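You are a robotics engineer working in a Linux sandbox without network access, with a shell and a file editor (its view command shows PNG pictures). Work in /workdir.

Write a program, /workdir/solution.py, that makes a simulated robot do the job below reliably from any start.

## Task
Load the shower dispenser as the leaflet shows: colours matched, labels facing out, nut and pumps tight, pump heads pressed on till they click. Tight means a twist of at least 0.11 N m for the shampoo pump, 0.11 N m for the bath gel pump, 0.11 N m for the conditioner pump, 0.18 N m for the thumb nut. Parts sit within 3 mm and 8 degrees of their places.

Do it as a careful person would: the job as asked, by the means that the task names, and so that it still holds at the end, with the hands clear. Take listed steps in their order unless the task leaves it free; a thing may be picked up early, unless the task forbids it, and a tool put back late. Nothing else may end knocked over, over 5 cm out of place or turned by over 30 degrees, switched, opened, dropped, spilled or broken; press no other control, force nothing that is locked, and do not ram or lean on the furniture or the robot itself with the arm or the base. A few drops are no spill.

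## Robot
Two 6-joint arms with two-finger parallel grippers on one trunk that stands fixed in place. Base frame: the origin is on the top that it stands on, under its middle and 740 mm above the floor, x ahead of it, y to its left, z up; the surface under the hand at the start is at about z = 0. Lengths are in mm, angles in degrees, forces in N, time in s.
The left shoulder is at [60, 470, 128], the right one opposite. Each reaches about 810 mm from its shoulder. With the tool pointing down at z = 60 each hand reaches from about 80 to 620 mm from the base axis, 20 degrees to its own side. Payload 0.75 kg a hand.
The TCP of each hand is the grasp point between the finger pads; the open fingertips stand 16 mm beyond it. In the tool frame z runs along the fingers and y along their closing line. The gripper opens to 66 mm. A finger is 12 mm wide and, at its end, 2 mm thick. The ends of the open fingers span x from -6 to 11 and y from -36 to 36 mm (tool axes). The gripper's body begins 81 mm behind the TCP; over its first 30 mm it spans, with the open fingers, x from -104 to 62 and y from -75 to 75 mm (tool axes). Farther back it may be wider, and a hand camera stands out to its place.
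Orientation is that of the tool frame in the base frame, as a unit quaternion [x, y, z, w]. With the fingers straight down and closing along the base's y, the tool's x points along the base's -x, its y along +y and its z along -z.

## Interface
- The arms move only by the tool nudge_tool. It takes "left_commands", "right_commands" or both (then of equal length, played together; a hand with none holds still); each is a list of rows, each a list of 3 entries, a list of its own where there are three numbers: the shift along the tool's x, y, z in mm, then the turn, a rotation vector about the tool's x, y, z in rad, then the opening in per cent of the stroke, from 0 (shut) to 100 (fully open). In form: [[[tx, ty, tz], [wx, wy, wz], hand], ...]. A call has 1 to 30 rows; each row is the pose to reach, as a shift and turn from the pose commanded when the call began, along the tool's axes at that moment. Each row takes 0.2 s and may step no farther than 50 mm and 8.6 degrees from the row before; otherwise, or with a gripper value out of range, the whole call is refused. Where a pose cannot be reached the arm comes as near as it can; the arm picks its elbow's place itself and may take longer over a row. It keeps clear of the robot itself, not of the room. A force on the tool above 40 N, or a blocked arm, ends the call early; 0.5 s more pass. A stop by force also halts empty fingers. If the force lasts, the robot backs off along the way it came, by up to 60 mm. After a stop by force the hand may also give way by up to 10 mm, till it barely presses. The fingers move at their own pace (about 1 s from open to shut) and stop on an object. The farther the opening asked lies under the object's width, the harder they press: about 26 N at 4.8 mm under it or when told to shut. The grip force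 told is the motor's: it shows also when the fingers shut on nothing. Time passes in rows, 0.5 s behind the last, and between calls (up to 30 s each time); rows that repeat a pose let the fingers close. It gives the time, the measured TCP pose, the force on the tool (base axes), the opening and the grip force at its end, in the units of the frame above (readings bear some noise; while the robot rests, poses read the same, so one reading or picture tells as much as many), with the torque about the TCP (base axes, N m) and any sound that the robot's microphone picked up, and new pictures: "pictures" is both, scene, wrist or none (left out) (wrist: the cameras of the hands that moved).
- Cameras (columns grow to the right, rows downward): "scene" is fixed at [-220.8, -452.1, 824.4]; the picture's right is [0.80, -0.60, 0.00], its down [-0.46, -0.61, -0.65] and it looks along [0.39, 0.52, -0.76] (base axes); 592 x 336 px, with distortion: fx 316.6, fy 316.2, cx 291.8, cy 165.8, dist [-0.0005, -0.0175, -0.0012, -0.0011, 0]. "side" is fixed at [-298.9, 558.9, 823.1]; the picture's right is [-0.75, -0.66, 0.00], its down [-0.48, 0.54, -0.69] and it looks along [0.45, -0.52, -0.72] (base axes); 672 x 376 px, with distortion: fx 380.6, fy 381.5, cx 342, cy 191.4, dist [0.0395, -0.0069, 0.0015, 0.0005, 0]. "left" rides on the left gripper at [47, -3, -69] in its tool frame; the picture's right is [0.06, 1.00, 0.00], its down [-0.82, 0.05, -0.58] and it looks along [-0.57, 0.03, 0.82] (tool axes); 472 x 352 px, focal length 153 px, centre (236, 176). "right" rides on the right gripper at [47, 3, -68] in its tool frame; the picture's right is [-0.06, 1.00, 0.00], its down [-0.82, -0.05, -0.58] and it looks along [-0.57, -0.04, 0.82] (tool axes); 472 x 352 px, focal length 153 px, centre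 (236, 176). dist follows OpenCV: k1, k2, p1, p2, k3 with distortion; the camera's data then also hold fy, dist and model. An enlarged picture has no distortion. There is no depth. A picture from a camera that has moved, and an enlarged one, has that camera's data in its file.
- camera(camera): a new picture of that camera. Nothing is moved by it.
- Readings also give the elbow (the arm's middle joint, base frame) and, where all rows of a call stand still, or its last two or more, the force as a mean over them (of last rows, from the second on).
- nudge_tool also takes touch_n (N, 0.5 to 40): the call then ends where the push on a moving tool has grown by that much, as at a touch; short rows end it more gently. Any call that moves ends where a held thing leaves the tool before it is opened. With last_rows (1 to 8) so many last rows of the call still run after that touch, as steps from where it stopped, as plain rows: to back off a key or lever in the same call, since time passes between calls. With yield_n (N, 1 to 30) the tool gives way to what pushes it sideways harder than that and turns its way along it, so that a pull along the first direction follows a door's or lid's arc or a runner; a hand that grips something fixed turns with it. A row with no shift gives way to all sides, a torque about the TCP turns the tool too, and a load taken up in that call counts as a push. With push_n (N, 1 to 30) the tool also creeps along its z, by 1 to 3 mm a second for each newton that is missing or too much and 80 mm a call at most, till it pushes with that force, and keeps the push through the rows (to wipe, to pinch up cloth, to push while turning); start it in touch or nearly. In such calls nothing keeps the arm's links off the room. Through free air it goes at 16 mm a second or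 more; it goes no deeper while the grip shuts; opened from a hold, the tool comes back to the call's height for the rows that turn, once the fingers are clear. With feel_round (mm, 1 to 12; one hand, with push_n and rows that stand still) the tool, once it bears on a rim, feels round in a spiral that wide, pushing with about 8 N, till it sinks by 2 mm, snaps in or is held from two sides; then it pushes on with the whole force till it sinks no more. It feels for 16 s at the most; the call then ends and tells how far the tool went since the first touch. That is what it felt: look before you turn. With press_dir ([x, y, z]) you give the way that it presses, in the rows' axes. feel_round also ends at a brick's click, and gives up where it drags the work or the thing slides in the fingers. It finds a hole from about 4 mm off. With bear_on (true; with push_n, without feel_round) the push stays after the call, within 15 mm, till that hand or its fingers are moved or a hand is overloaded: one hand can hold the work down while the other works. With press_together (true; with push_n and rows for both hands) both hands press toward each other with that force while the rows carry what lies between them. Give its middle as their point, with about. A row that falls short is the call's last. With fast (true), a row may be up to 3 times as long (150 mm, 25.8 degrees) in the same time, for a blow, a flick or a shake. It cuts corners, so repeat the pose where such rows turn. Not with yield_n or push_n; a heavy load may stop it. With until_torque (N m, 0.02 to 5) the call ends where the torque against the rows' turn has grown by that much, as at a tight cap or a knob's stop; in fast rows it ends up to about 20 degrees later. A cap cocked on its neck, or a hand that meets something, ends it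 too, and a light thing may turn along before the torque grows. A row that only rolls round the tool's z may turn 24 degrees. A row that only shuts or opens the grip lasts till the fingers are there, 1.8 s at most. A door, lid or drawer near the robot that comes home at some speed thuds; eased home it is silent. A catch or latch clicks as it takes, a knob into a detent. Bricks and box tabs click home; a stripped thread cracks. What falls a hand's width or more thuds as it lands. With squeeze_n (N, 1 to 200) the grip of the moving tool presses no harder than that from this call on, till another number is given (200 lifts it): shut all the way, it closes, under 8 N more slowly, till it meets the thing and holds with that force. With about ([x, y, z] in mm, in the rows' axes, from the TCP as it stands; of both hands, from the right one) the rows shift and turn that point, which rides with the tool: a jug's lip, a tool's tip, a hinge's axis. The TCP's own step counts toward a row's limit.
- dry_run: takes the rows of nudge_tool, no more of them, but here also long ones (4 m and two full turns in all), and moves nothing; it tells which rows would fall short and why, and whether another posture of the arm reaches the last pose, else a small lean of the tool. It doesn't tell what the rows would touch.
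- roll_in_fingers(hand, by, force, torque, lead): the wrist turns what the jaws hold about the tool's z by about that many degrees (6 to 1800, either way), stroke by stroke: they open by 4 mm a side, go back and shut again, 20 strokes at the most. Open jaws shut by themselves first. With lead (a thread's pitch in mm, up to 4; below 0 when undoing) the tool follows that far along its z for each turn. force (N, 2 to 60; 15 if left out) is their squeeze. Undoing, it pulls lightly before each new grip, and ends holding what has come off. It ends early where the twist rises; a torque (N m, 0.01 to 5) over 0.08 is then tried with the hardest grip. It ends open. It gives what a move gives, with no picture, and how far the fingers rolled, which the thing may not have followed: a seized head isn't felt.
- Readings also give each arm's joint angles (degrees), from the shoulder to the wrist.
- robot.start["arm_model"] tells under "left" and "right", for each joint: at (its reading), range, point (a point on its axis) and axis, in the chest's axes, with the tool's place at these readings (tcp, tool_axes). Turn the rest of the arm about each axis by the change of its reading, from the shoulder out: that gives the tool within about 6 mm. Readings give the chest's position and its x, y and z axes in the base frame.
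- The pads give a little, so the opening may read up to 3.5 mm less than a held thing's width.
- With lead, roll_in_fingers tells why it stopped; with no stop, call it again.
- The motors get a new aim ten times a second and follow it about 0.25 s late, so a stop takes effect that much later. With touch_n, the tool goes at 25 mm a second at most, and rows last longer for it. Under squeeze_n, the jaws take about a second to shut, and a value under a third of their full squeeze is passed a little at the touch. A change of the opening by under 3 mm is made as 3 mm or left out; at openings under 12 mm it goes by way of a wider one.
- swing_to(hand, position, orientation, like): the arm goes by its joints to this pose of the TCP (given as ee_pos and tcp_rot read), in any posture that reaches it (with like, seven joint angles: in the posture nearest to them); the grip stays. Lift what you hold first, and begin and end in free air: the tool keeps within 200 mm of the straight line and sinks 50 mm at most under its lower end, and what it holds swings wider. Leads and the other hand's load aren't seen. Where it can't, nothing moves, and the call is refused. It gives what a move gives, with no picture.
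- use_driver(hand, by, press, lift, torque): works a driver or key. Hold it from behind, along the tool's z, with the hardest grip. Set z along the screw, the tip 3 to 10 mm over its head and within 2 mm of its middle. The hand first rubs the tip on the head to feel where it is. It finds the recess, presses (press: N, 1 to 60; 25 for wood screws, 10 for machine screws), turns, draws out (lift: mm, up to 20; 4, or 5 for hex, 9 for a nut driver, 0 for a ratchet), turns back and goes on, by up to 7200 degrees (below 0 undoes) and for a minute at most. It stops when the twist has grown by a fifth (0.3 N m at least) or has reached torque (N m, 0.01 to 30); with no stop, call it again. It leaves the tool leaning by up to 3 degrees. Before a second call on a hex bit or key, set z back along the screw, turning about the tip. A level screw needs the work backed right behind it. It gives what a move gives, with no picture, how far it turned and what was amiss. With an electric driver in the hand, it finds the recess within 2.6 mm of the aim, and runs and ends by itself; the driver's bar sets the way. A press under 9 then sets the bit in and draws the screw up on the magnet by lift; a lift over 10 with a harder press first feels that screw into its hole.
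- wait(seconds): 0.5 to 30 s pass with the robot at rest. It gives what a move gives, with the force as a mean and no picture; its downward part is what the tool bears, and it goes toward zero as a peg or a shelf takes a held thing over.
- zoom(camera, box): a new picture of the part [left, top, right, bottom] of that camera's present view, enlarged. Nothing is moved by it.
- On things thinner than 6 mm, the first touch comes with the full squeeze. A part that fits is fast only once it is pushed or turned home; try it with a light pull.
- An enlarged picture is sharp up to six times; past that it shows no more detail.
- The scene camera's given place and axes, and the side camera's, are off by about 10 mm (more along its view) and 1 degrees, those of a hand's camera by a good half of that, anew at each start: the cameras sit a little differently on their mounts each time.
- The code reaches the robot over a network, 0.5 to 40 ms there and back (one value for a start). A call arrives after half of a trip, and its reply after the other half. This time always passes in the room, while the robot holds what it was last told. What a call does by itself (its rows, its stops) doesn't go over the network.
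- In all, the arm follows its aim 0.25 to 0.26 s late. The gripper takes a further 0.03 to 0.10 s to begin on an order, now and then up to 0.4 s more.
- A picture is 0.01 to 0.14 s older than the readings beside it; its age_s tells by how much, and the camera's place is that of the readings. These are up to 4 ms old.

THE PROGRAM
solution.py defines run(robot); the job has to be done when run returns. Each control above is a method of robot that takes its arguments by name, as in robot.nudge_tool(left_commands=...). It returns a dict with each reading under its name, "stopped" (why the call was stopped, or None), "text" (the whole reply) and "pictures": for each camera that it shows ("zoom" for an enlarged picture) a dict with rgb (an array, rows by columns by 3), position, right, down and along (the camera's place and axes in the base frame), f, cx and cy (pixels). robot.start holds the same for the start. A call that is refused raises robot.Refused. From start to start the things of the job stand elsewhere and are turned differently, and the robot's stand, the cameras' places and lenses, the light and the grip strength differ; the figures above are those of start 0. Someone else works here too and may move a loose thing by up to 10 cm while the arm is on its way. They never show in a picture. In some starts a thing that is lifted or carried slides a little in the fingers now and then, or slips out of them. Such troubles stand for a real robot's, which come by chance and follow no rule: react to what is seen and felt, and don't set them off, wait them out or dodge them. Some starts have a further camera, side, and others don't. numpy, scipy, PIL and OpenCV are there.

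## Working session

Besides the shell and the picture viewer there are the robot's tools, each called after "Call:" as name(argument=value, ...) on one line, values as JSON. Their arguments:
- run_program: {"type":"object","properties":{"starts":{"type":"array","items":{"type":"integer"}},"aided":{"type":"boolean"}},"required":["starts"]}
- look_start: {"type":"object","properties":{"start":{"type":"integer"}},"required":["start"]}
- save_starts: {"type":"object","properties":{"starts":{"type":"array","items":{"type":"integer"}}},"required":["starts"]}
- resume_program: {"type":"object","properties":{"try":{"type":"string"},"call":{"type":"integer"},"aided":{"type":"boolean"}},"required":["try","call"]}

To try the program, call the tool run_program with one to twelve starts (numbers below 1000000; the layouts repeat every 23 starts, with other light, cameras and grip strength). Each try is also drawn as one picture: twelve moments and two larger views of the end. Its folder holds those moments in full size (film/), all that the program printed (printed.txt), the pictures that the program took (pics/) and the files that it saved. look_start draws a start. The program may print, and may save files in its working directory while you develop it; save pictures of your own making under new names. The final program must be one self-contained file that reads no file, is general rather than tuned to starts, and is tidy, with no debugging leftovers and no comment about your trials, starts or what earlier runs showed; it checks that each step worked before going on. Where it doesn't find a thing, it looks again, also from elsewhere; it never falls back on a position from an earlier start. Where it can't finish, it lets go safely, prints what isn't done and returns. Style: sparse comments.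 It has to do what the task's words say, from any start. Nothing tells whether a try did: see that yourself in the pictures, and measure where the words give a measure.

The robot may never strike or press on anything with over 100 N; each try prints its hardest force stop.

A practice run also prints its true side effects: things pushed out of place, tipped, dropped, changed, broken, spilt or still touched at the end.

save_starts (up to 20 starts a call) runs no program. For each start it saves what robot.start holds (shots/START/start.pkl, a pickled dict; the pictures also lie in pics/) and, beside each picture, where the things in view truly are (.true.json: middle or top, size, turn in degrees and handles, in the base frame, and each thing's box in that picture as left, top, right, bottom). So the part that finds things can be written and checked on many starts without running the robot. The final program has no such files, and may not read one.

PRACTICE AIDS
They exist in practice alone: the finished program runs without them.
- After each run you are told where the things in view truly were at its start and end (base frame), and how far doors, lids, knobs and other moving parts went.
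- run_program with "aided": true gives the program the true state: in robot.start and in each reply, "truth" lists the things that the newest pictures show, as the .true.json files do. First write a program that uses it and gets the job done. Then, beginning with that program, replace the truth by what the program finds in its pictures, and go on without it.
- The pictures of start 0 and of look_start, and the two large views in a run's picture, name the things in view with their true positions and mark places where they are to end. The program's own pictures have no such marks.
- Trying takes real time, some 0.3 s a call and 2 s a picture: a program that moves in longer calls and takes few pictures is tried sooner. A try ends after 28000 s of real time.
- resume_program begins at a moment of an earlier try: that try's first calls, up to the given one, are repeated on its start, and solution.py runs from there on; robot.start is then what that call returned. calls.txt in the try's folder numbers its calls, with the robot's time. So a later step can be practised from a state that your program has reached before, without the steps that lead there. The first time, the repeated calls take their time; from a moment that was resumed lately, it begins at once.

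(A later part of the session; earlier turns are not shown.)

Call:
run_program(starts=[35,36,37,38,39,40,41,42,43,44,45,30], aided=true)

```text
start 35: the program ran to its end; ended at 1060 s after 1287 calls; force stops 0; side effects: none; picture: runs/048_start35/film.png
truly, at the start (base frame, mm): square shampoo bottle middle [171.0, 228.0, 63.0], turned -86.0 degrees; square bath gel bottle middle [212.0, 142.0, 63.0], turned -111.0 degrees; square conditioner bottle middle [317.0, 335.0, 63.0], turned -79.0 degrees; locking yoke middle [50.0, 246.0, 18.0], turned -75.0 degrees; thumb nut middle [5.0, -165.0, 8.0], turned -100.0 degrees; shampoo pump middle [220.0, -382.0, 79.0], turned -90.0 degrees; bath gel pump middle [220.0, -258.0, 79.0], turned -90.0 degrees; conditioner pump middle [220.0, -320.0, 79.0], turned -90.0 degrees; shampoo pump head middle [31.0, -299.0, 11.0], turned -127.0 degrees; bath gel pump head middle [146.0, -304.0, 11.0], turned -105.0 degrees; conditioner pump head middle [99.0, -225.0, 11.0], turned -94.0 degrees
truly, at the end (base frame, mm): square shampoo bottle middle [159.0, 11.0, 71.0], turned -90.0 degrees; square bath gel bottle middle [160.0, -50.0, 71.0], turned -91.0 degrees; square conditioner bottle middle [160.0, -109.0, 71.0], turned -90.0 degrees; locking yoke middle [181.0, -50.0, 116.0], turned -89.0 degrees; thumb nut middle [212.0, -50.0, 126.0], turned -35.0 degrees; shampoo pump middle [159.0, 11.0, 85.0], turned -118.0 degrees; bath gel pump middle [160.0, -51.0, 85.0], turned -132.0 degrees; conditioner pump middle [160.0, -109.0, 85.0], turned -120.0 degrees; shampoo pump head middle [149.0, 10.0, 152.0], turned -90.0 degrees; bath gel pump head middle [149.0, -51.0, 152.0], turned -90.0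 degrees; conditioner pump head middle [150.0, -109.0, 152.0], turned -90.0 degrees
the shampoo head is not where it was
ok real 1599 in calls 1425 22:41:16

start 36: the program ran to its end; ended at 1000 s after 1229 calls; force stops 0; side effects: none; picture: runs/048_start36/film.png
truly, at the start (base frame, mm): square shampoo bottle middle [236.0, 226.0, 63.0], turned -101.0 degrees; square bath gel bottle middle [172.0, 128.0, 63.0], turned -71.0 degrees; square conditioner bottle middle [190.0, 344.0, 63.0], turned -116.0 degrees; locking yoke middle [55.0, 218.0, 17.0], turned -82.0 degrees; thumb nut middle [52.0, -86.0, 8.0], turned -74.0 degrees; shampoo pump middle [220.0, -382.0, 79.0], turned -90.0 degrees; bath gel pump middle [220.0, -258.0, 79.0], turned -90.0 degrees; conditioner pump middle [220.0, -320.0, 79.0], turned -90.0 degrees; shampoo pump head middle [17.0, -329.0, 11.0], turned -103.0 degrees; bath gel pump head middle [127.0, -295.0, 11.0], turned -126.0 degrees; conditioner pump head middle [118.0, -186.0, 11.0], turned -122.0 degrees; leaflet middle [468.0, 75.0, 133.0], turned -70.0 degrees
truly, at the end (base frame, mm): square shampoo bottle middle [159.0, 9.0, 71.0], turned -90.0 degrees; square bath gel bottle middle [160.0, -49.0, 71.0], turned -90.0 degrees; square conditioner bottle middle [160.0, -111.0, 71.0], turned -90.0 degrees; locking yoke middle [181.0, -50.0, 116.0], turned -89.0 degrees; thumb nut middle [212.0, -50.0, 126.0], turned -72.0 degrees; shampoo pump middle [159.0, 9.0, 85.0], turned -116.0 degrees; bath gel pump middle [160.0, -49.0, 85.0], turned -133.0 degrees; conditioner pump middle [160.0, -111.0, 85.0], turned -133.0 degrees; shampoo pump head middle [148.0, 9.0, 152.0], turned -89.0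 degrees; bath gel pump head middle [149.0, -49.0, 152.0], turned -90.0 degrees; conditioner pump head middle [149.0, -111.0, 152.0], turned -90.0 degrees
ok real 1501 in calls 1380 22:39:07

start 37: the program ran to its end; ended at 1099 s after 1335 calls; force stops 0; side effects: none; picture: runs/048_start37/film.png
truly, at the start (base frame, mm): square shampoo bottle middle [160.0, 238.0, 63.0], turned -100.0 degrees; square bath gel bottle middle [214.0, 164.0, 63.0], turned -113.0 degrees; square conditioner bottle middle [70.0, 331.0, 63.0], turned -89.0 degrees; locking yoke middle [60.0, 182.0, 17.0], turned -91.0 degrees; thumb nut middle [80.0, -158.0, 8.0], turned -61.0 degrees; shampoo pump middle [220.0, -382.0, 79.0], turned -90.0 degrees; bath gel pump middle [220.0, -258.0, 79.0], turned -90.0 degrees; conditioner pump middle [220.0, -320.0, 79.0], turned -90.0 degrees; shampoo pump head middle [10.0, -322.0, 11.0], turned -118.0 degrees; bath gel pump head middle [90.0, -350.0, 11.0], turned -94.0 degrees; conditioner pump head middle [-1.0, -120.0, 11.0], turned -102.0 degrees; leaflet middle [433.0, -107.0, 133.0], turned -75.0 degrees
truly, at the end (base frame, mm): square shampoo bottle middle [160.0, 10.0, 71.0], turned -90.0 degrees; square bath gel bottle middle [161.0, -50.0, 71.0], turned -90.0 degrees; square conditioner bottle middle [160.0, -109.0, 71.0], turned -90.0 degrees; locking yoke middle [182.0, -49.0, 116.0], turned -89.0 degrees; thumb nut middle [212.0, -50.0, 126.0], turned -168.0 degrees; shampoo pump middle [160.0, 10.0, 85.0], turned -146.0 degrees; bath gel pump middle [161.0, -50.0, 85.0], turned -130.0 degrees; conditioner pump middle [160.0, -109.0, 85.0], turned -145.0 degrees; shampoo pump head middle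 [149.0, 10.0, 152.0], turned -89.0 degrees; bath gel pump head middle [150.0, -50.0, 152.0], turned -90.0 degrees; conditioner pump head middle [149.0, -109.0, 152.0], turned -90.0 degrees; leaflet middle [433.0, -107.0, 133.0], turned -75.0 degrees
the left arm was stopped: stopped in row 3 (left hand): the held thing left the tool; the commanded pose is now the measured one
ok real 1574 in calls 1432 22:41:18

start 38: the program ran to its end; ended at 1081 s after 1284 calls; force stops 0; side effects: none; picture: runs/048_start38/film.png
truly, at the start (base frame, mm): square shampoo bottle middle [221.0, 209.0, 63.0], turned -74.0 degrees; square bath gel bottle middle [169.0, 136.0, 63.0], turned -99.0 degrees; square conditioner bottle middle [100.0, 309.0, 63.0], turned -53.0 degrees; locking yoke middle [78.0, 170.0, 16.0], turned -89.0 degrees; thumb nut middle [149.0, -201.0, 8.0], turned -65.0 degrees; shampoo pump middle [220.0, -382.0, 79.0], turned -90.0 degrees; bath gel pump middle [220.0, -258.0, 79.0], turned -90.0 degrees; conditioner pump middle [220.0, -320.0, 79.0], turned -90.0 degrees; shampoo pump head middle [133.0, -301.0, 11.0], turned -91.0 degrees; bath gel pump head middle [13.0, -285.0, 11.0], turned -78.0 degrees; conditioner pump head middle [-4.0, -233.0, 11.0], turned -94.0 degrees
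truly, at the end (base frame, mm): square shampoo bottle middle [159.0, 9.0, 71.0], turned -90.0 degrees; square bath gel bottle middle [160.0, -49.0, 71.0], turned -90.0 degrees; square conditioner bottle middle [160.0, -109.0, 71.0], turned -90.0 degrees; locking yoke middle [181.0, -50.0, 116.0], turned -90.0 degrees; thumb nut middle [212.0, -50.0, 126.0], turned -44.0 degrees; shampoo pump middle [159.0, 9.0, 85.0], turned -121.0 degrees; bath gel pump middle [160.0, -49.0, 85.0], turned -152.0 degrees; conditioner pump middle [160.0, -109.0, 85.0], turned -145.0 degrees; shampoo pump head middle [148.0, 9.0, 152.0], turned -91.0 degrees; bath gel pump head middle [149.0, -49.0, 152.0], turned -90.0 degrees; conditioner pump head middle [149.0, -109.0, 152.0], turned -90.0 degrees
ok real 1560 in calls 1417 22:40:01

start 39: the program ran to its end; ended at 1117 s after 1352 calls; force stops 0; side effects: none; picture: runs/048_start39/film.png
truly, at the start (base frame, mm): square shampoo bottle middle [204.0, 233.0, 63.0], turned -100.0 degrees; square bath gel bottle middle [239.0, 117.0, 63.0], turned -108.0 degrees; square conditioner bottle middle [276.0, 273.0, 63.0], turned -97.0 degrees; locking yoke middle [104.0, 207.0, 13.0], turned -92.0 degrees; thumb nut middle [153.0, -202.0, 8.0], turned -66.0 degrees; shampoo pump middle [220.0, -382.0, 79.0], turned -90.0 degrees; bath gel pump middle [220.0, -258.0, 79.0], turned -90.0 degrees; conditioner pump middle [220.0, -320.0, 79.0], turned -90.0 degrees; shampoo pump head middle [41.0, -196.0, 11.0], turned -79.0 degrees; bath gel pump head middle [25.0, -291.0, 11.0], turned -68.0 degrees; conditioner pump head middle [65.0, -109.0, 11.0], turned -119.0 degrees; leaflet middle [441.0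, 0.0, 133.0], turned -101.0 degrees
truly, at the end (base frame, mm): square shampoo bottle middle [160.0, 11.0, 71.0], turned -90.0 degrees; square bath gel bottle middle [160.0, -50.0, 71.0], turned -90.0 degrees; square conditioner bottle middle [160.0, -111.0, 71.0], turned -90.0 degrees; locking yoke middle [181.0, -50.0, 116.0], turned -90.0 degrees; thumb nut middle [212.0, -50.0, 126.0], turned -41.0 degrees; shampoo pump middle [160.0, 11.0, 85.0], turned -18.0 degrees; bath gel pump middle [160.0, -50.0, 85.0], turned -129.0 degrees; conditioner pump middle [160.0, -111.0, 85.0], turned -126.0 degrees; shampoo pump head middle [149.0, 11.0, 152.0], turned -90.0 degrees; bath gel pump head middle [149.0, -50.0, 152.0], turned -90.0 degrees; conditioner pump head middle [149.0, -111.0, 152.0], turned -90.0 degrees
ok real 1672 in calls 1532 22:41:14

start 40: the program ran to its end; ended at 1133 s after 1385 calls; force stops 0; side effects: none; picture: runs/048_start40/film.png
truly, at the start (base frame, mm): square shampoo bottle middle [166.0, 202.0, 63.0], turned -89.0 degrees; square bath gel bottle middle [189.0, 120.0, 63.0], turned -127.0 degrees; square conditioner bottle middle [147.0, 305.0, 63.0], turned -55.0 degrees; locking yoke middle [7.0, 172.0, 13.0], turned -79.0 degrees; thumb nut middle [30.0, -100.0, 8.0], turned -122.0 degrees; shampoo pump middle [220.0, -382.0, 79.0], turned -90.0 degrees; bath gel pump middle [220.0, -258.0, 79.0], turned -90.0 degrees; conditioner pump middle [220.0, -320.0, 79.0], turned -90.0 degrees; shampoo pump head middle [15.0, -218.0, 11.0], turned -120.0 degrees; bath gel pump head middle [111.0, -337.0, 11.0], turned -115.0 degrees; conditioner pump head middle [151.0, -233.0, 11.0], turned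 -90.0 degrees; leaflet middle [478.0, 47.0, 133.0], turned -74.0 degrees
truly, at the end (base frame, mm): square shampoo bottle middle [161.0, 11.0, 71.0], turned -90.0 degrees; square bath gel bottle middle [161.0, -50.0, 71.0], turned -90.0 degrees; square conditioner bottle middle [160.0, -111.0, 71.0], turned -90.0 degrees; locking yoke middle [182.0, -50.0, 116.0], turned -90.0 degrees; thumb nut middle [212.0, -50.0, 126.0], turned -24.0 degrees; shampoo pump middle [161.0, 11.0, 85.0], turned -146.0 degrees; bath gel pump middle [161.0, -50.0, 85.0], turned -139.0 degrees; conditioner pump middle [160.0, -111.0, 85.0], turned -126.0 degrees; shampoo pump head middle [150.0, 10.0, 152.0], turned -90.0 degrees; bath gel pump head middle [150.0, -50.0, 152.0], turned -90.0 degrees; conditioner pump head middle [150.0, -111.0, 152.0], turned -90.0 degrees
the shampoo head is not where it was
ok real 1577 in calls 1415 22:40:19

start 41: the program ran to its end; ended at 1043 s after 1260 calls; force stops 0; side effects: none; picture: runs/048_start41/film.png
truly, at the start (base frame, mm): square shampoo bottle middle [235.0, 226.0, 63.0], turned -107.0 degrees; square bath gel bottle middle [225.0, 156.0, 63.0], turned -84.0 degrees; square conditioner bottle middle [142.0, 316.0, 63.0], turned -108.0 degrees; locking yoke middle [134.0, 179.0, 3.0], turned -89.0 degrees; thumb nut middle [25.0, -207.0, 8.0], turned -64.0 degrees; shampoo pump middle [220.0, -382.0, 79.0], turned -90.0 degrees; bath gel pump middle [220.0, -258.0, 79.0], turned -90.0 degrees; conditioner pump middle [220.0, -320.0, 79.0], turned -90.0 degrees; shampoo pump head middle [2.0, -303.0, 11.0], turned -88.0 degrees; bath gel pump head middle [95.0, -325.0, 11.0], turned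 -73.0 degrees; conditioner pump head middle [134.0, -251.0, 11.0], turned -90.0 degrees; leaflet middle [418.0, -155.0, 133.0], turned -80.0 degrees
truly, at the end (base frame, mm): square shampoo bottle middle [160.0, 10.0, 71.0], turned -90.0 degrees; square bath gel bottle middle [161.0, -49.0, 71.0], turned -90.0 degrees; square conditioner bottle middle [161.0, -111.0, 71.0], turned -90.0 degrees; locking yoke middle [181.0, -49.0, 116.0], turned -89.0 degrees; thumb nut middle [212.0, -50.0, 126.0], turned 8.0 degrees; shampoo pump middle [160.0, 10.0, 85.0], turned -106.0 degrees; bath gel pump middle [161.0, -49.0, 85.0], turned -132.0 degrees; conditioner pump middle [161.0, -111.0, 85.0], turned -118.0 degrees; shampoo pump head middle [149.0, 10.0, 152.0], turned -89.0 degrees; bath gel pump head middle [150.0, -49.0, 152.0], turned -89.0 degrees; conditioner pump head middle [150.0, -111.0, 152.0], turned -89.0 degrees; leaflet middle [418.0, -155.0, 133.0], turned -80.0 degrees
ok real 1565 in calls 1422 22:39:04

start 42: the program ran to its end; ended at 1025 s after 1289 calls; force stops 0; side effects: none; picture: runs/048_start42/film.png
truly, at the start (base frame, mm): square shampoo bottle middle [296.0, 248.0, 63.0], turned -69.0 degrees; square bath gel bottle middle [262.0, 148.0, 63.0], turned -116.0 degrees; square conditioner bottle middle [168.0, 234.0, 63.0], turned -74.0 degrees; locking yoke middle [-20.0, 211.0, 3.0], turned -90.0 degrees; thumb nut middle [82.0, -149.0, 8.0], turned -114.0 degrees; shampoo pump middle [220.0, -382.0, 79.0], turned -90.0 degrees; bath gel pump middle [220.0, -258.0, 79.0], turned -90.0 degrees; conditioner pump middle [220.0, -320.0, 79.0], turned -90.0 degrees; shampoo pump head middle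 [103.0, -335.0, 11.0], turned -88.0 degrees; bath gel pump head middle [-3.0, -253.0, 11.0], turned -86.0 degrees; conditioner pump head middle [111.0, -236.0, 11.0], turned -94.0 degrees; leaflet middle [511.0, -126.0, 133.0], turned -85.0 degrees
truly, at the end (base frame, mm): square shampoo bottle middle [160.0, 11.0, 71.0], turned -90.0 degrees; square bath gel bottle middle [160.0, -51.0, 71.0], turned -90.0 degrees; square conditioner bottle middle [161.0, -110.0, 71.0], turned -90.0 degrees; locking yoke middle [182.0, -49.0, 116.0], turned -89.0 degrees; thumb nut middle [212.0, -50.0, 126.0], turned -120.0 degrees; shampoo pump middle [160.0, 11.0, 85.0], turned -107.0 degrees; bath gel pump middle [160.0, -51.0, 85.0], turned -138.0 degrees; conditioner pump middle [161.0, -110.0, 85.0], turned -125.0 degrees; shampoo pump head middle [149.0, 11.0, 152.0], turned -90.0 degrees; bath gel pump head middle [149.0, -51.0, 152.0], turned -90.0 degrees; conditioner pump head middle [150.0, -110.0, 152.0], turned -90.0 degrees
ok real 1562 in calls 1410 22:40:20

start 43: the program ran to its end; ended at 1076 s after 1275 calls; force stops 0; side effects: none; picture: runs/048_start43/film.png
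truly, at the start (base frame, mm): square shampoo bottle middle [294.0, 165.0, 63.0], turned -89.0 degrees; square bath gel bottle middle [208.0, 141.0, 63.0], turned -123.0 degrees; square conditioner bottle middle [167.0, 325.0, 63.0], turned -123.0 degrees; locking yoke middle [108.0, 167.0, 11.0], turned -93.0 degrees; thumb nut middle [33.0, -141.0, 8.0], turned -86.0 degrees; shampoo pump middle [220.0, -382.0, 79.0], turned -90.0 degrees; bath gel pump middle [220.0, -258.0, 79.0], turned -90.0 degrees; conditioner pump middle [220.0, -320.0, 79.0], turned -90.0 degrees; shampoo pump head middle [-9.0, -273.0, 11.0], turned -96.0 degrees; bath gel pump head middle [64.0, -293.0, 11.0], turned -110.0 degrees; conditioner pump head middle [68.0, -212.0, 11.0], turned -113.0 degrees
truly, at the end (base frame, mm): square shampoo bottle middle [161.0, 9.0, 71.0], turned -90.0 degrees; square bath gel bottle middle [160.0, -51.0, 71.0], turned -90.0 degrees; square conditioner bottle middle [160.0, -111.0, 71.0], turned -90.0 degrees; locking yoke middle [182.0, -50.0, 116.0], turned -90.0 degrees; thumb nut middle [212.0, -50.0, 126.0], turned -111.0 degrees; shampoo pump middle [161.0, 9.0, 85.0], turned -105.0 degrees; bath gel pump middle [160.0, -51.0, 85.0], turned -155.0 degrees; conditioner pump middle [160.0, -111.0, 85.0], turned -146.0 degrees; shampoo pump head middle [150.0, 9.0, 152.0], turned -90.0 degrees; bath gel pump head middle [149.0, -51.0, 152.0], turned -90.0 degrees; conditioner pump head middle [150.0, -111.0, 152.0], turned -90.0 degrees
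the shampoo head is not where it was
ok real 1513 in calls 1367 22:39:04

start 44: the program ran to its end; ended at 1064 s after 1310 calls; force stops 0; side effects: none; picture: runs/048_start44/film.png
truly, at the start (base frame, mm): square shampoo bottle middle [140.0, 301.0, 63.0], turned -82.0 degrees; square bath gel bottle middle [267.0, 227.0, 63.0], turned -69.0 degrees; square conditioner bottle middle [250.0, 345.0, 63.0], turned -113.0 degrees; locking yoke middle [13.0, 192.0, 3.0], turned -71.0 degrees; thumb nut middle [79.0, -46.0, 8.0], turned -120.0 degrees; shampoo pump middle [220.0, -282.0, 79.0], turned -90.0 degrees; bath gel pump middle [220.0, -158.0, 79.0], turned -90.0 degrees; conditioner pump middle [220.0, -220.0, 79.0], turned -90.0 degrees; shampoo pump head middle [43.0, -209.0, 11.0], turned -84.0 degrees; bath gel pump head middle [-18.0, -152.0, 11.0], turned -77.0 degrees; conditioner pump head middle [108.0, -111.0, 11.0], turned -91.0 degrees; leaflet middle [469.0, 159.0, 133.0], turned -87.0 degrees
truly, at the end (base frame, mm): square shampoo bottle middle [160.0, 110.0, 71.0], turned -91.0 degrees; square bath gel bottle middle [160.0, 50.0, 71.0], turned -91.0 degrees; square conditioner bottle middle [160.0, -10.0, 71.0], turned -91.0 degrees; locking yoke middle [182.0, 51.0, 116.0], turned -90.0 degrees; thumb nut middle [212.0, 50.0, 126.0], turned -150.0 degrees; shampoo pump middle [160.0, 110.0, 85.0], turned -137.0 degrees; bath gel pump middle [160.0, 50.0, 85.0], turned -148.0 degrees; conditioner pump middle [160.0, -10.0, 85.0], turned -137.0 degrees; shampoo pump head middle [149.0, 110.0, 152.0], turned -89.0 degrees; bath gel pump head middle [150.0, 50.0, 152.0], turned -90.0 degrees; conditioner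 pump head middle [149.0, -10.0, 152.0], turned -90.0 degrees; leaflet middle [469.0, 159.0, 133.0], turned -87.0 degrees
ok real 1565 in calls 1423 22:39:03

start 45: the program ran to its end; ended at 343 s after 520 calls; force stops 0; side effects: none; picture: runs/048_start45/film.png
truly, at the start (base frame, mm): square shampoo bottle middle [149.0, 283.0, 63.0], turned -77.0 degrees; square bath gel bottle middle [201.0, 202.0, 63.0], turned -103.0 degrees; square conditioner bottle middle [252.0, 396.0, 63.0], turned -86.0 degrees; locking yoke middle [17.0, 247.0, 19.0], turned -71.0 degrees; thumb nut middle [159.0, -148.0, 8.0], turned -103.0 degrees; shampoo pump middle [220.0, -332.0, 79.0], turned -90.0 degrees; bath gel pump middle [220.0, -208.0, 79.0], turned -90.0 degrees; conditioner pump middle [220.0, -270.0, 79.0], turned -90.0 degrees; shampoo pump head middle [66.0, -126.0, 11.0], turned -54.0 degrees; bath gel pump head middle [86.0, -352.0, 11.0], turned -84.0 degrees; conditioner pump head middle [66.0, -220.0, 11.0], turned -68.0 degrees; leaflet middle [443.0, 12.0, 133.0], turned -109.0 degrees
truly, at the end (base frame, mm): square shampoo bottle middle [159.0, 61.0, 71.0], turned -90.0 degrees; square bath gel bottle middle [159.0, 1.0, 71.0], turned -90.0 degrees; square conditioner bottle middle [159.0, -59.0, 71.0], turned -90.0 degrees; locking yoke middle [17.0, 247.0, 19.0], turned -71.0 degrees; thumb nut middle [159.0, -148.0, 8.0], turned -103.0 degrees; shampoo pump middle [220.0, -332.0, 79.0], turned -90.0 degrees; bath gel pump middle [220.0, -208.0, 79.0], turned -90.0 degrees; conditioner pump middle [220.0, -270.0, 79.0], turned -90.0 degrees; shampoo pump head middle [66.0, -126.0, 11.0], turned -54.0 degrees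; bath gel pump head middle [86.0, -352.0, 11.0], turned -84.0 degrees; conditioner pump head middle [66.0, -220.0, 11.0], turned -68.0 degrees
the yoke is not where it was
the yoke is not where it was
the yoke is not where it was
the yoke is not where it was
the yoke is not where it was
the yoke is not where it was
the yoke is not where it was
the yoke is not where it was
the yoke is not where it was
FAILED yoke
try: j.work_off(left)
         ~~~~~~~~~~^^^^^^
  File "/workdir/src/job.py", line 525, in work_off
    raise Trouble(f'the {part.name} could not be fitted')
arm.Trouble: the yoke could not be fitted
 real 311 in calls 259 22:41:18

start 30: the program ran to its end; ended at 1147 s after 1392 calls; force stops 0; side effects: none; picture: runs/048_start30/film.png
truly, at the start (base frame, mm): square shampoo bottle middle [182.0, 196.0, 63.0], turned -72.0 degrees; square bath gel bottle middle [111.0, 126.0, 63.0], turned -88.0 degrees; square conditioner bottle middle [262.0, 213.0, 63.0], turned -81.0 degrees; locking yoke middle [-6.0, 184.0, 11.0], turned -94.0 degrees; thumb nut middle [4.0, -117.0, 8.0], turned -92.0 degrees; shampoo pump middle [220.0, -382.0, 79.0], turned -90.0 degrees; bath gel pump middle [220.0, -258.0, 79.0], turned -90.0 degrees; conditioner pump middle [220.0, -320.0, 79.0], turned -90.0 degrees; shampoo pump head middle [38.0, -187.0, 11.0], turned -95.0 degrees; bath gel pump head middle [12.0, -285.0, 11.0], turned -95.0 degrees; conditioner pump head middle [46.0, -235.0, 11.0], turned -97.0 degrees
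truly, at the end (base frame, mm): square shampoo bottle middle [160.0, 9.0, 71.0], turned -90.0 degrees; square bath gel bottle middle [160.0, -50.0, 71.0], turned -91.0 degrees; square conditioner bottle middle [160.0, -111.0, 71.0], turned -90.0 degrees; locking yoke middle [181.0, -49.0, 116.0], turned -90.0 degrees; thumb nut middle [212.0, -50.0, 126.0], turned 4.0 degrees; shampoo pump middle [160.0, 9.0, 85.0], turned -122.0 degrees; bath gel pump middle [160.0, -50.0, 85.0], turned -151.0 degrees; conditioner pump middle [160.0, -111.0, 85.0], turned -127.0 degrees; shampoo pump head middle [149.0, 9.0, 152.0], turned -90.0 degrees; bath gel pump head middle [149.0, -50.0, 152.0], turned -90.0 degrees; conditioner pump head middle [149.0, -111.0, 152.0], turned -90.0 degrees
the shampoo head is not where it was
the bath gel head is not where it was
ok real 1645 in calls 1456 22:40:19
```

```bash
cd /workdir; ls src tmp/*.sh; wc -l src/*.py; cat tmp/lg.sh; W=200 tmp/lg.sh 048_start45 '> bring yoke' | head -80
```

```text
tmp/lg.sh
tmp/pumps.sh
tmp/sum.sh

src:
__pycache__
arm.py
calib.py
cell.py
dev.py
devlog.py
devvis.py
find.py
geo.py
job.py
kin.py
shapes.py
vis.py
   295 src/arm.py
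   103 src/calib.py
   350 src/cell.py
   155 src/dev.py
    10 src/devlog.py
    41 src/devvis.py
   116 src/find.py
   101 src/geo.py
   561 src/job.py
    35 src/kin.py
   105 src/shapes.py
   348 src/vis.py
  2220 total
#!/bin/bash
# usage: lg.sh RUN [from-pattern]
f=$(ls -d /workdir/runs/$1 2>/dev/null || ls -d /workdir/runs/$1* | tail -1)/log.txt
if [ -n "$2" ]; then sed -n "/$2/,\$p" $f; else cat $f; fi | grep -v 'look_in_hand.* R ' | grep -v '  fine ' | sed 's/ sd \[.*//; s/   */ /g' | cut -c1-${W:-220}
 275 201.7 > bring yoke
 275 201.7 > inspect yoke
 278 207.0 < go left T([-18.1 206.7 200.9] y73 l180) q[106. -16. 112. 0. 84. -0.]
 279 207.0 fit#109 look black R 0.55 n342 [0.5 -2.7 0.6 | 2.2 2.1 -0.6]
 280 207.0 fit#110 look black 0.53 n363 [0.0 -0.2 -0.5 | -0.1 -0.3 0.0]
 280 207.0 fit#111 look black R 0.52 n363 [0.0 -0.1 -0.4 | 0.3 -0.1 -0.0]
 282 207.0 < plan_to_seat {8.1, left, {T([-0. 28.6 16. ] y90 l180), 40, 14, T([0. 0. 0.] y0 l0)}, T([154.1 2.4 113.5] y-0 l0)}
 282 207.0 > take left yoke {T([-0. 28.6 16. ] y90 l180), 40, 14, T([0. 0. 0.] y0 l0)}
 285 210.3 < go left T([-15. 269.1 64.7] y109 l177) q[108. -16. 141. 3. 57. 35.]
 286 210.3 fit#112 look black 0.46 n322 [1.3 -0.5 1.3 | 1.7 0.0 -0.4]
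 286 210.3 fit#113 look black R 0.47 n317 [0.9 -0.6 -0.8 | 4.3 -0.0 -0.8]
 286 210.3 > recover yoke the yoke is not where it was
 287 211.2 < set_opening 55.8 -> 55.8 0N
 288 212.3 > load yoke
 288 212.3 > bring yoke
 291 215.2 < go left T([-17.4 204. 268.7] y74 l180) q[106. -15. 98. -0. 97. 0.]
 295 217.6 < go left T([102.6 228.4 251.6] y52 l165) q[ 70. -28. 113. 13. 86. -59.]
 299 220.2 < go left T([-105.6 289.2 251.6] y96 l165) q[143. -26. 113. -13. 86. 59.]
 300 220.2 < spot yoke T([ -6.9 244.5 6.3] y19 l0)
 300 220.2 > inspect yoke
 303 222.8 < go left T([-18.3 205.9 200. ] y73 l180) q[107. -15. 112. 0. 84. 0.]
 304 222.8 fit#114 look black R 0.53 n346 [0.7 -1.5 1.6 | 2.4 0.9 -0.6]
 305 222.8 fit#115 look black 0.53 n369 [-0.0 -0.1 -0.1 | -0.1 -0.1 0.0]
 305 222.8 fit#116 look black R 0.53 n369 [-0.0 -0.1 -0.2 | -0.2 -0.2 0.0]
 308 222.8 < plan_to_seat {10.8, left, {T([-0. 28.6 16. ] y90 l180), 40, 14, T([0. 0. 0.] y0 l0)}, T([154.1 2.4 113.5] y-0 l0)}
 308 222.8 > take left yoke {T([-0. 28.6 16. ] y90 l180), 40, 14, T([0. 0. 0.] y0 l0)}
 311 226.2 < go left T([-15.4 269.4 65.1] y109 l178) q[109. -16. 141. 2. 58. 37.]
 312 226.2 fit#117 look black 0.50 n312 [-1.1 1.3 -7.6 | -2.3 -3.2 0.6]
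 312 226.2 fit#118 look black R 0.49 n314 [0.7 -0.7 -1.1 | 4.0 -0.1 -0.6]
 313 227.2 < settle True [-1.0 -1.0 1.3 | -0.7 0.0 0.3]
 314 227.2 fit#119 look black 0.49 n320 [0.5 -1.0 -0.1 | 1.2 -0.0 -0.3]
 314 227.2 fit#120 look black R 0.49 n321 [0.2 -0.1 -0.2 | 0.8 0.0 -0.3]
 314 227.2 > recover yoke the yoke is not where it was
 315 228.1 < set_opening 55.8 -> 55.8 0N
 316 229.4 > load yoke
 316 229.4 > bring yoke
 319 232.2 < go left T([-18.7 205.7 268.7] y73 l180) q[107. -15. 98. -0. 97. 0.]
 323 234.6 < go left T([101.7 229.3 251.6] y52 l165) q[ 70. -28. 113. 13. 87. -59.]
 327 237.2 < go left T([-106.5 291.4 251.6] y95 l165) q[143. -27. 113. -13. 86. 59.]
 328 237.2 < spot yoke T([ -7.1 244.3 5.9] y19 l0)
 328 237.2 > inspect yoke
 331 239.8 < go left T([-18.5 205.8 199.6] y73 l180) q[106. -15. 112. 0. 84. -0.]
 332 239.8 fit#121 look black R 0.53 n345 [0.9 -1.6 2.0 | 2.0 1.9 -0.6]
 333 239.8 fit#122 look black 0.51 n368 [0.0 0.0 0.2 | 0.1 -0.2 -0.0]
 333 239.8 fit#123 look black R 0.52 n368 [0.0 -0.0 -0.0 | 0.1 -0.3 0.0]
 336 239.8 < plan_to_seat {11.3, left, {T([ 0. 33.5 16. ] y90 l160), 40, 14, T([0. 0. 0.] y0 l0)}, T([154.1 2.4 113.5] y-0 l0)}
 336 239.8 > take left yoke {T([ 0. 33.5 16. ] y90 l160), 40, 14, T([0. 0. 0.] y0 l0)}
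 339 243.4 < go left T([-16.5 274.1 65.6] y109 l162) q[124. -27. 151. -18. 46. 64.]
 340 243.4 fit#124 look black 0.45 n335 [-0.1 0.1 -0.9 | 1.7 0.1 -0.3]
 340 243.4 fit#125 look black R 0.47 n327 [-0.2 0.1 -0.6 | 2.9 -2.8 -0.5]
 340 243.4 > recover yoke the yoke is not where it was
 341 244.3 < set_opening 55.8 -> 55.8 0N
 342 245.4 == put off yoke
 342 245.4 > do yoke
 342 245.4 > load yoke
 342 245.4 > bring yoke
 345 248.5 < go left T([-17.5 204.3 268.7] y74 l180) q[106. -15. 98. -0. 97. 0.]
 349 250.9 < go left T([102.7 228.7 251.6] y52 l165) q[ 70. -28. 113. 13. 87. -59.]
 353 253.5 < go left T([-105.6 289.5 251.6] y96 l165) q[143. -27. 113. -13. 87. 58.]
 354 253.5 < spot yoke T([ -6.7 244.4 6.1] y19 l0)
 354 253.5 > inspect yoke
 357 256.1 < go left T([-18.1 205.8 199.8] y74 l180) q[107. -15. 112. -0. 84. 0.]
 358 256.1 fit#126 look black R 0.55 n347 [0.2 -1.4 2.1 | 2.6 2.2 -0.4]
 359 256.1 fit#127 look black 0.53 n370 [-0.0 -0.0 -0.3 | -0.2 -0.2 0.1]
 359 256.1 fit#128 look black R 0.54 n370 [-0.0 -0.0 -0.2 | -0.1 -0.2 0.1]
 365 256.1 < plan_to_seat {13.8, left, {T([-0. 28.6 16. ] y90 l180), 40, 14, T([0. 0. 0.] y0 l0)}, T([154.1 2.4 113.5] y-0 l0)}
 365 256.1 > take left yoke {T([-0. 28.6 16. ] y90 l180), 40, 14, T([0. 0. 0.] y0 l0)}
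 368 259.7 < go left T([-15.3 269.5 65.4] y109 l177) q[108. -16. 141. 3. 58. 35.]
 369 259.7 fit#129 look black 0.47 n315 [0.9 -0.5 -1.5 | 3.5 0.8 -0.6]
 369 259.7 fit#130 look black R 0.45 n315 [1.0 -0.8 -1.5 | 4.1 0.2 -0.7]
 369 259.7 > recover yoke the yoke is not where it was
 370 260.5 < set_opening 55.8 -> 55.8 0N
 371 261.7 > load yoke
 371 261.7 > bring yoke
 374 264.5 < go left T([-17.9 204.4 268.7] y74 l180) q[106. -15. 98. -0. 97. -0.]
 378 266.9 < go left T([102.3 228.7 251.6] y52 l165) q[ 70. -28. 113. 13. 87. -59.]
 382 269.6 < go left T([-105.9 289.8 251.6] y96 l165) q[143. -27. 113. -13. 86. 59.]
 383 269.6 < spot yoke T([ -7.4 244.1 7.3] y19 l0)
 383 269.6 > inspect yoke
 386 272.1 < go left T([-18.9 205.5 201. ] y73 l180) q[107. -15. 111. -0. 84. 0.]
```

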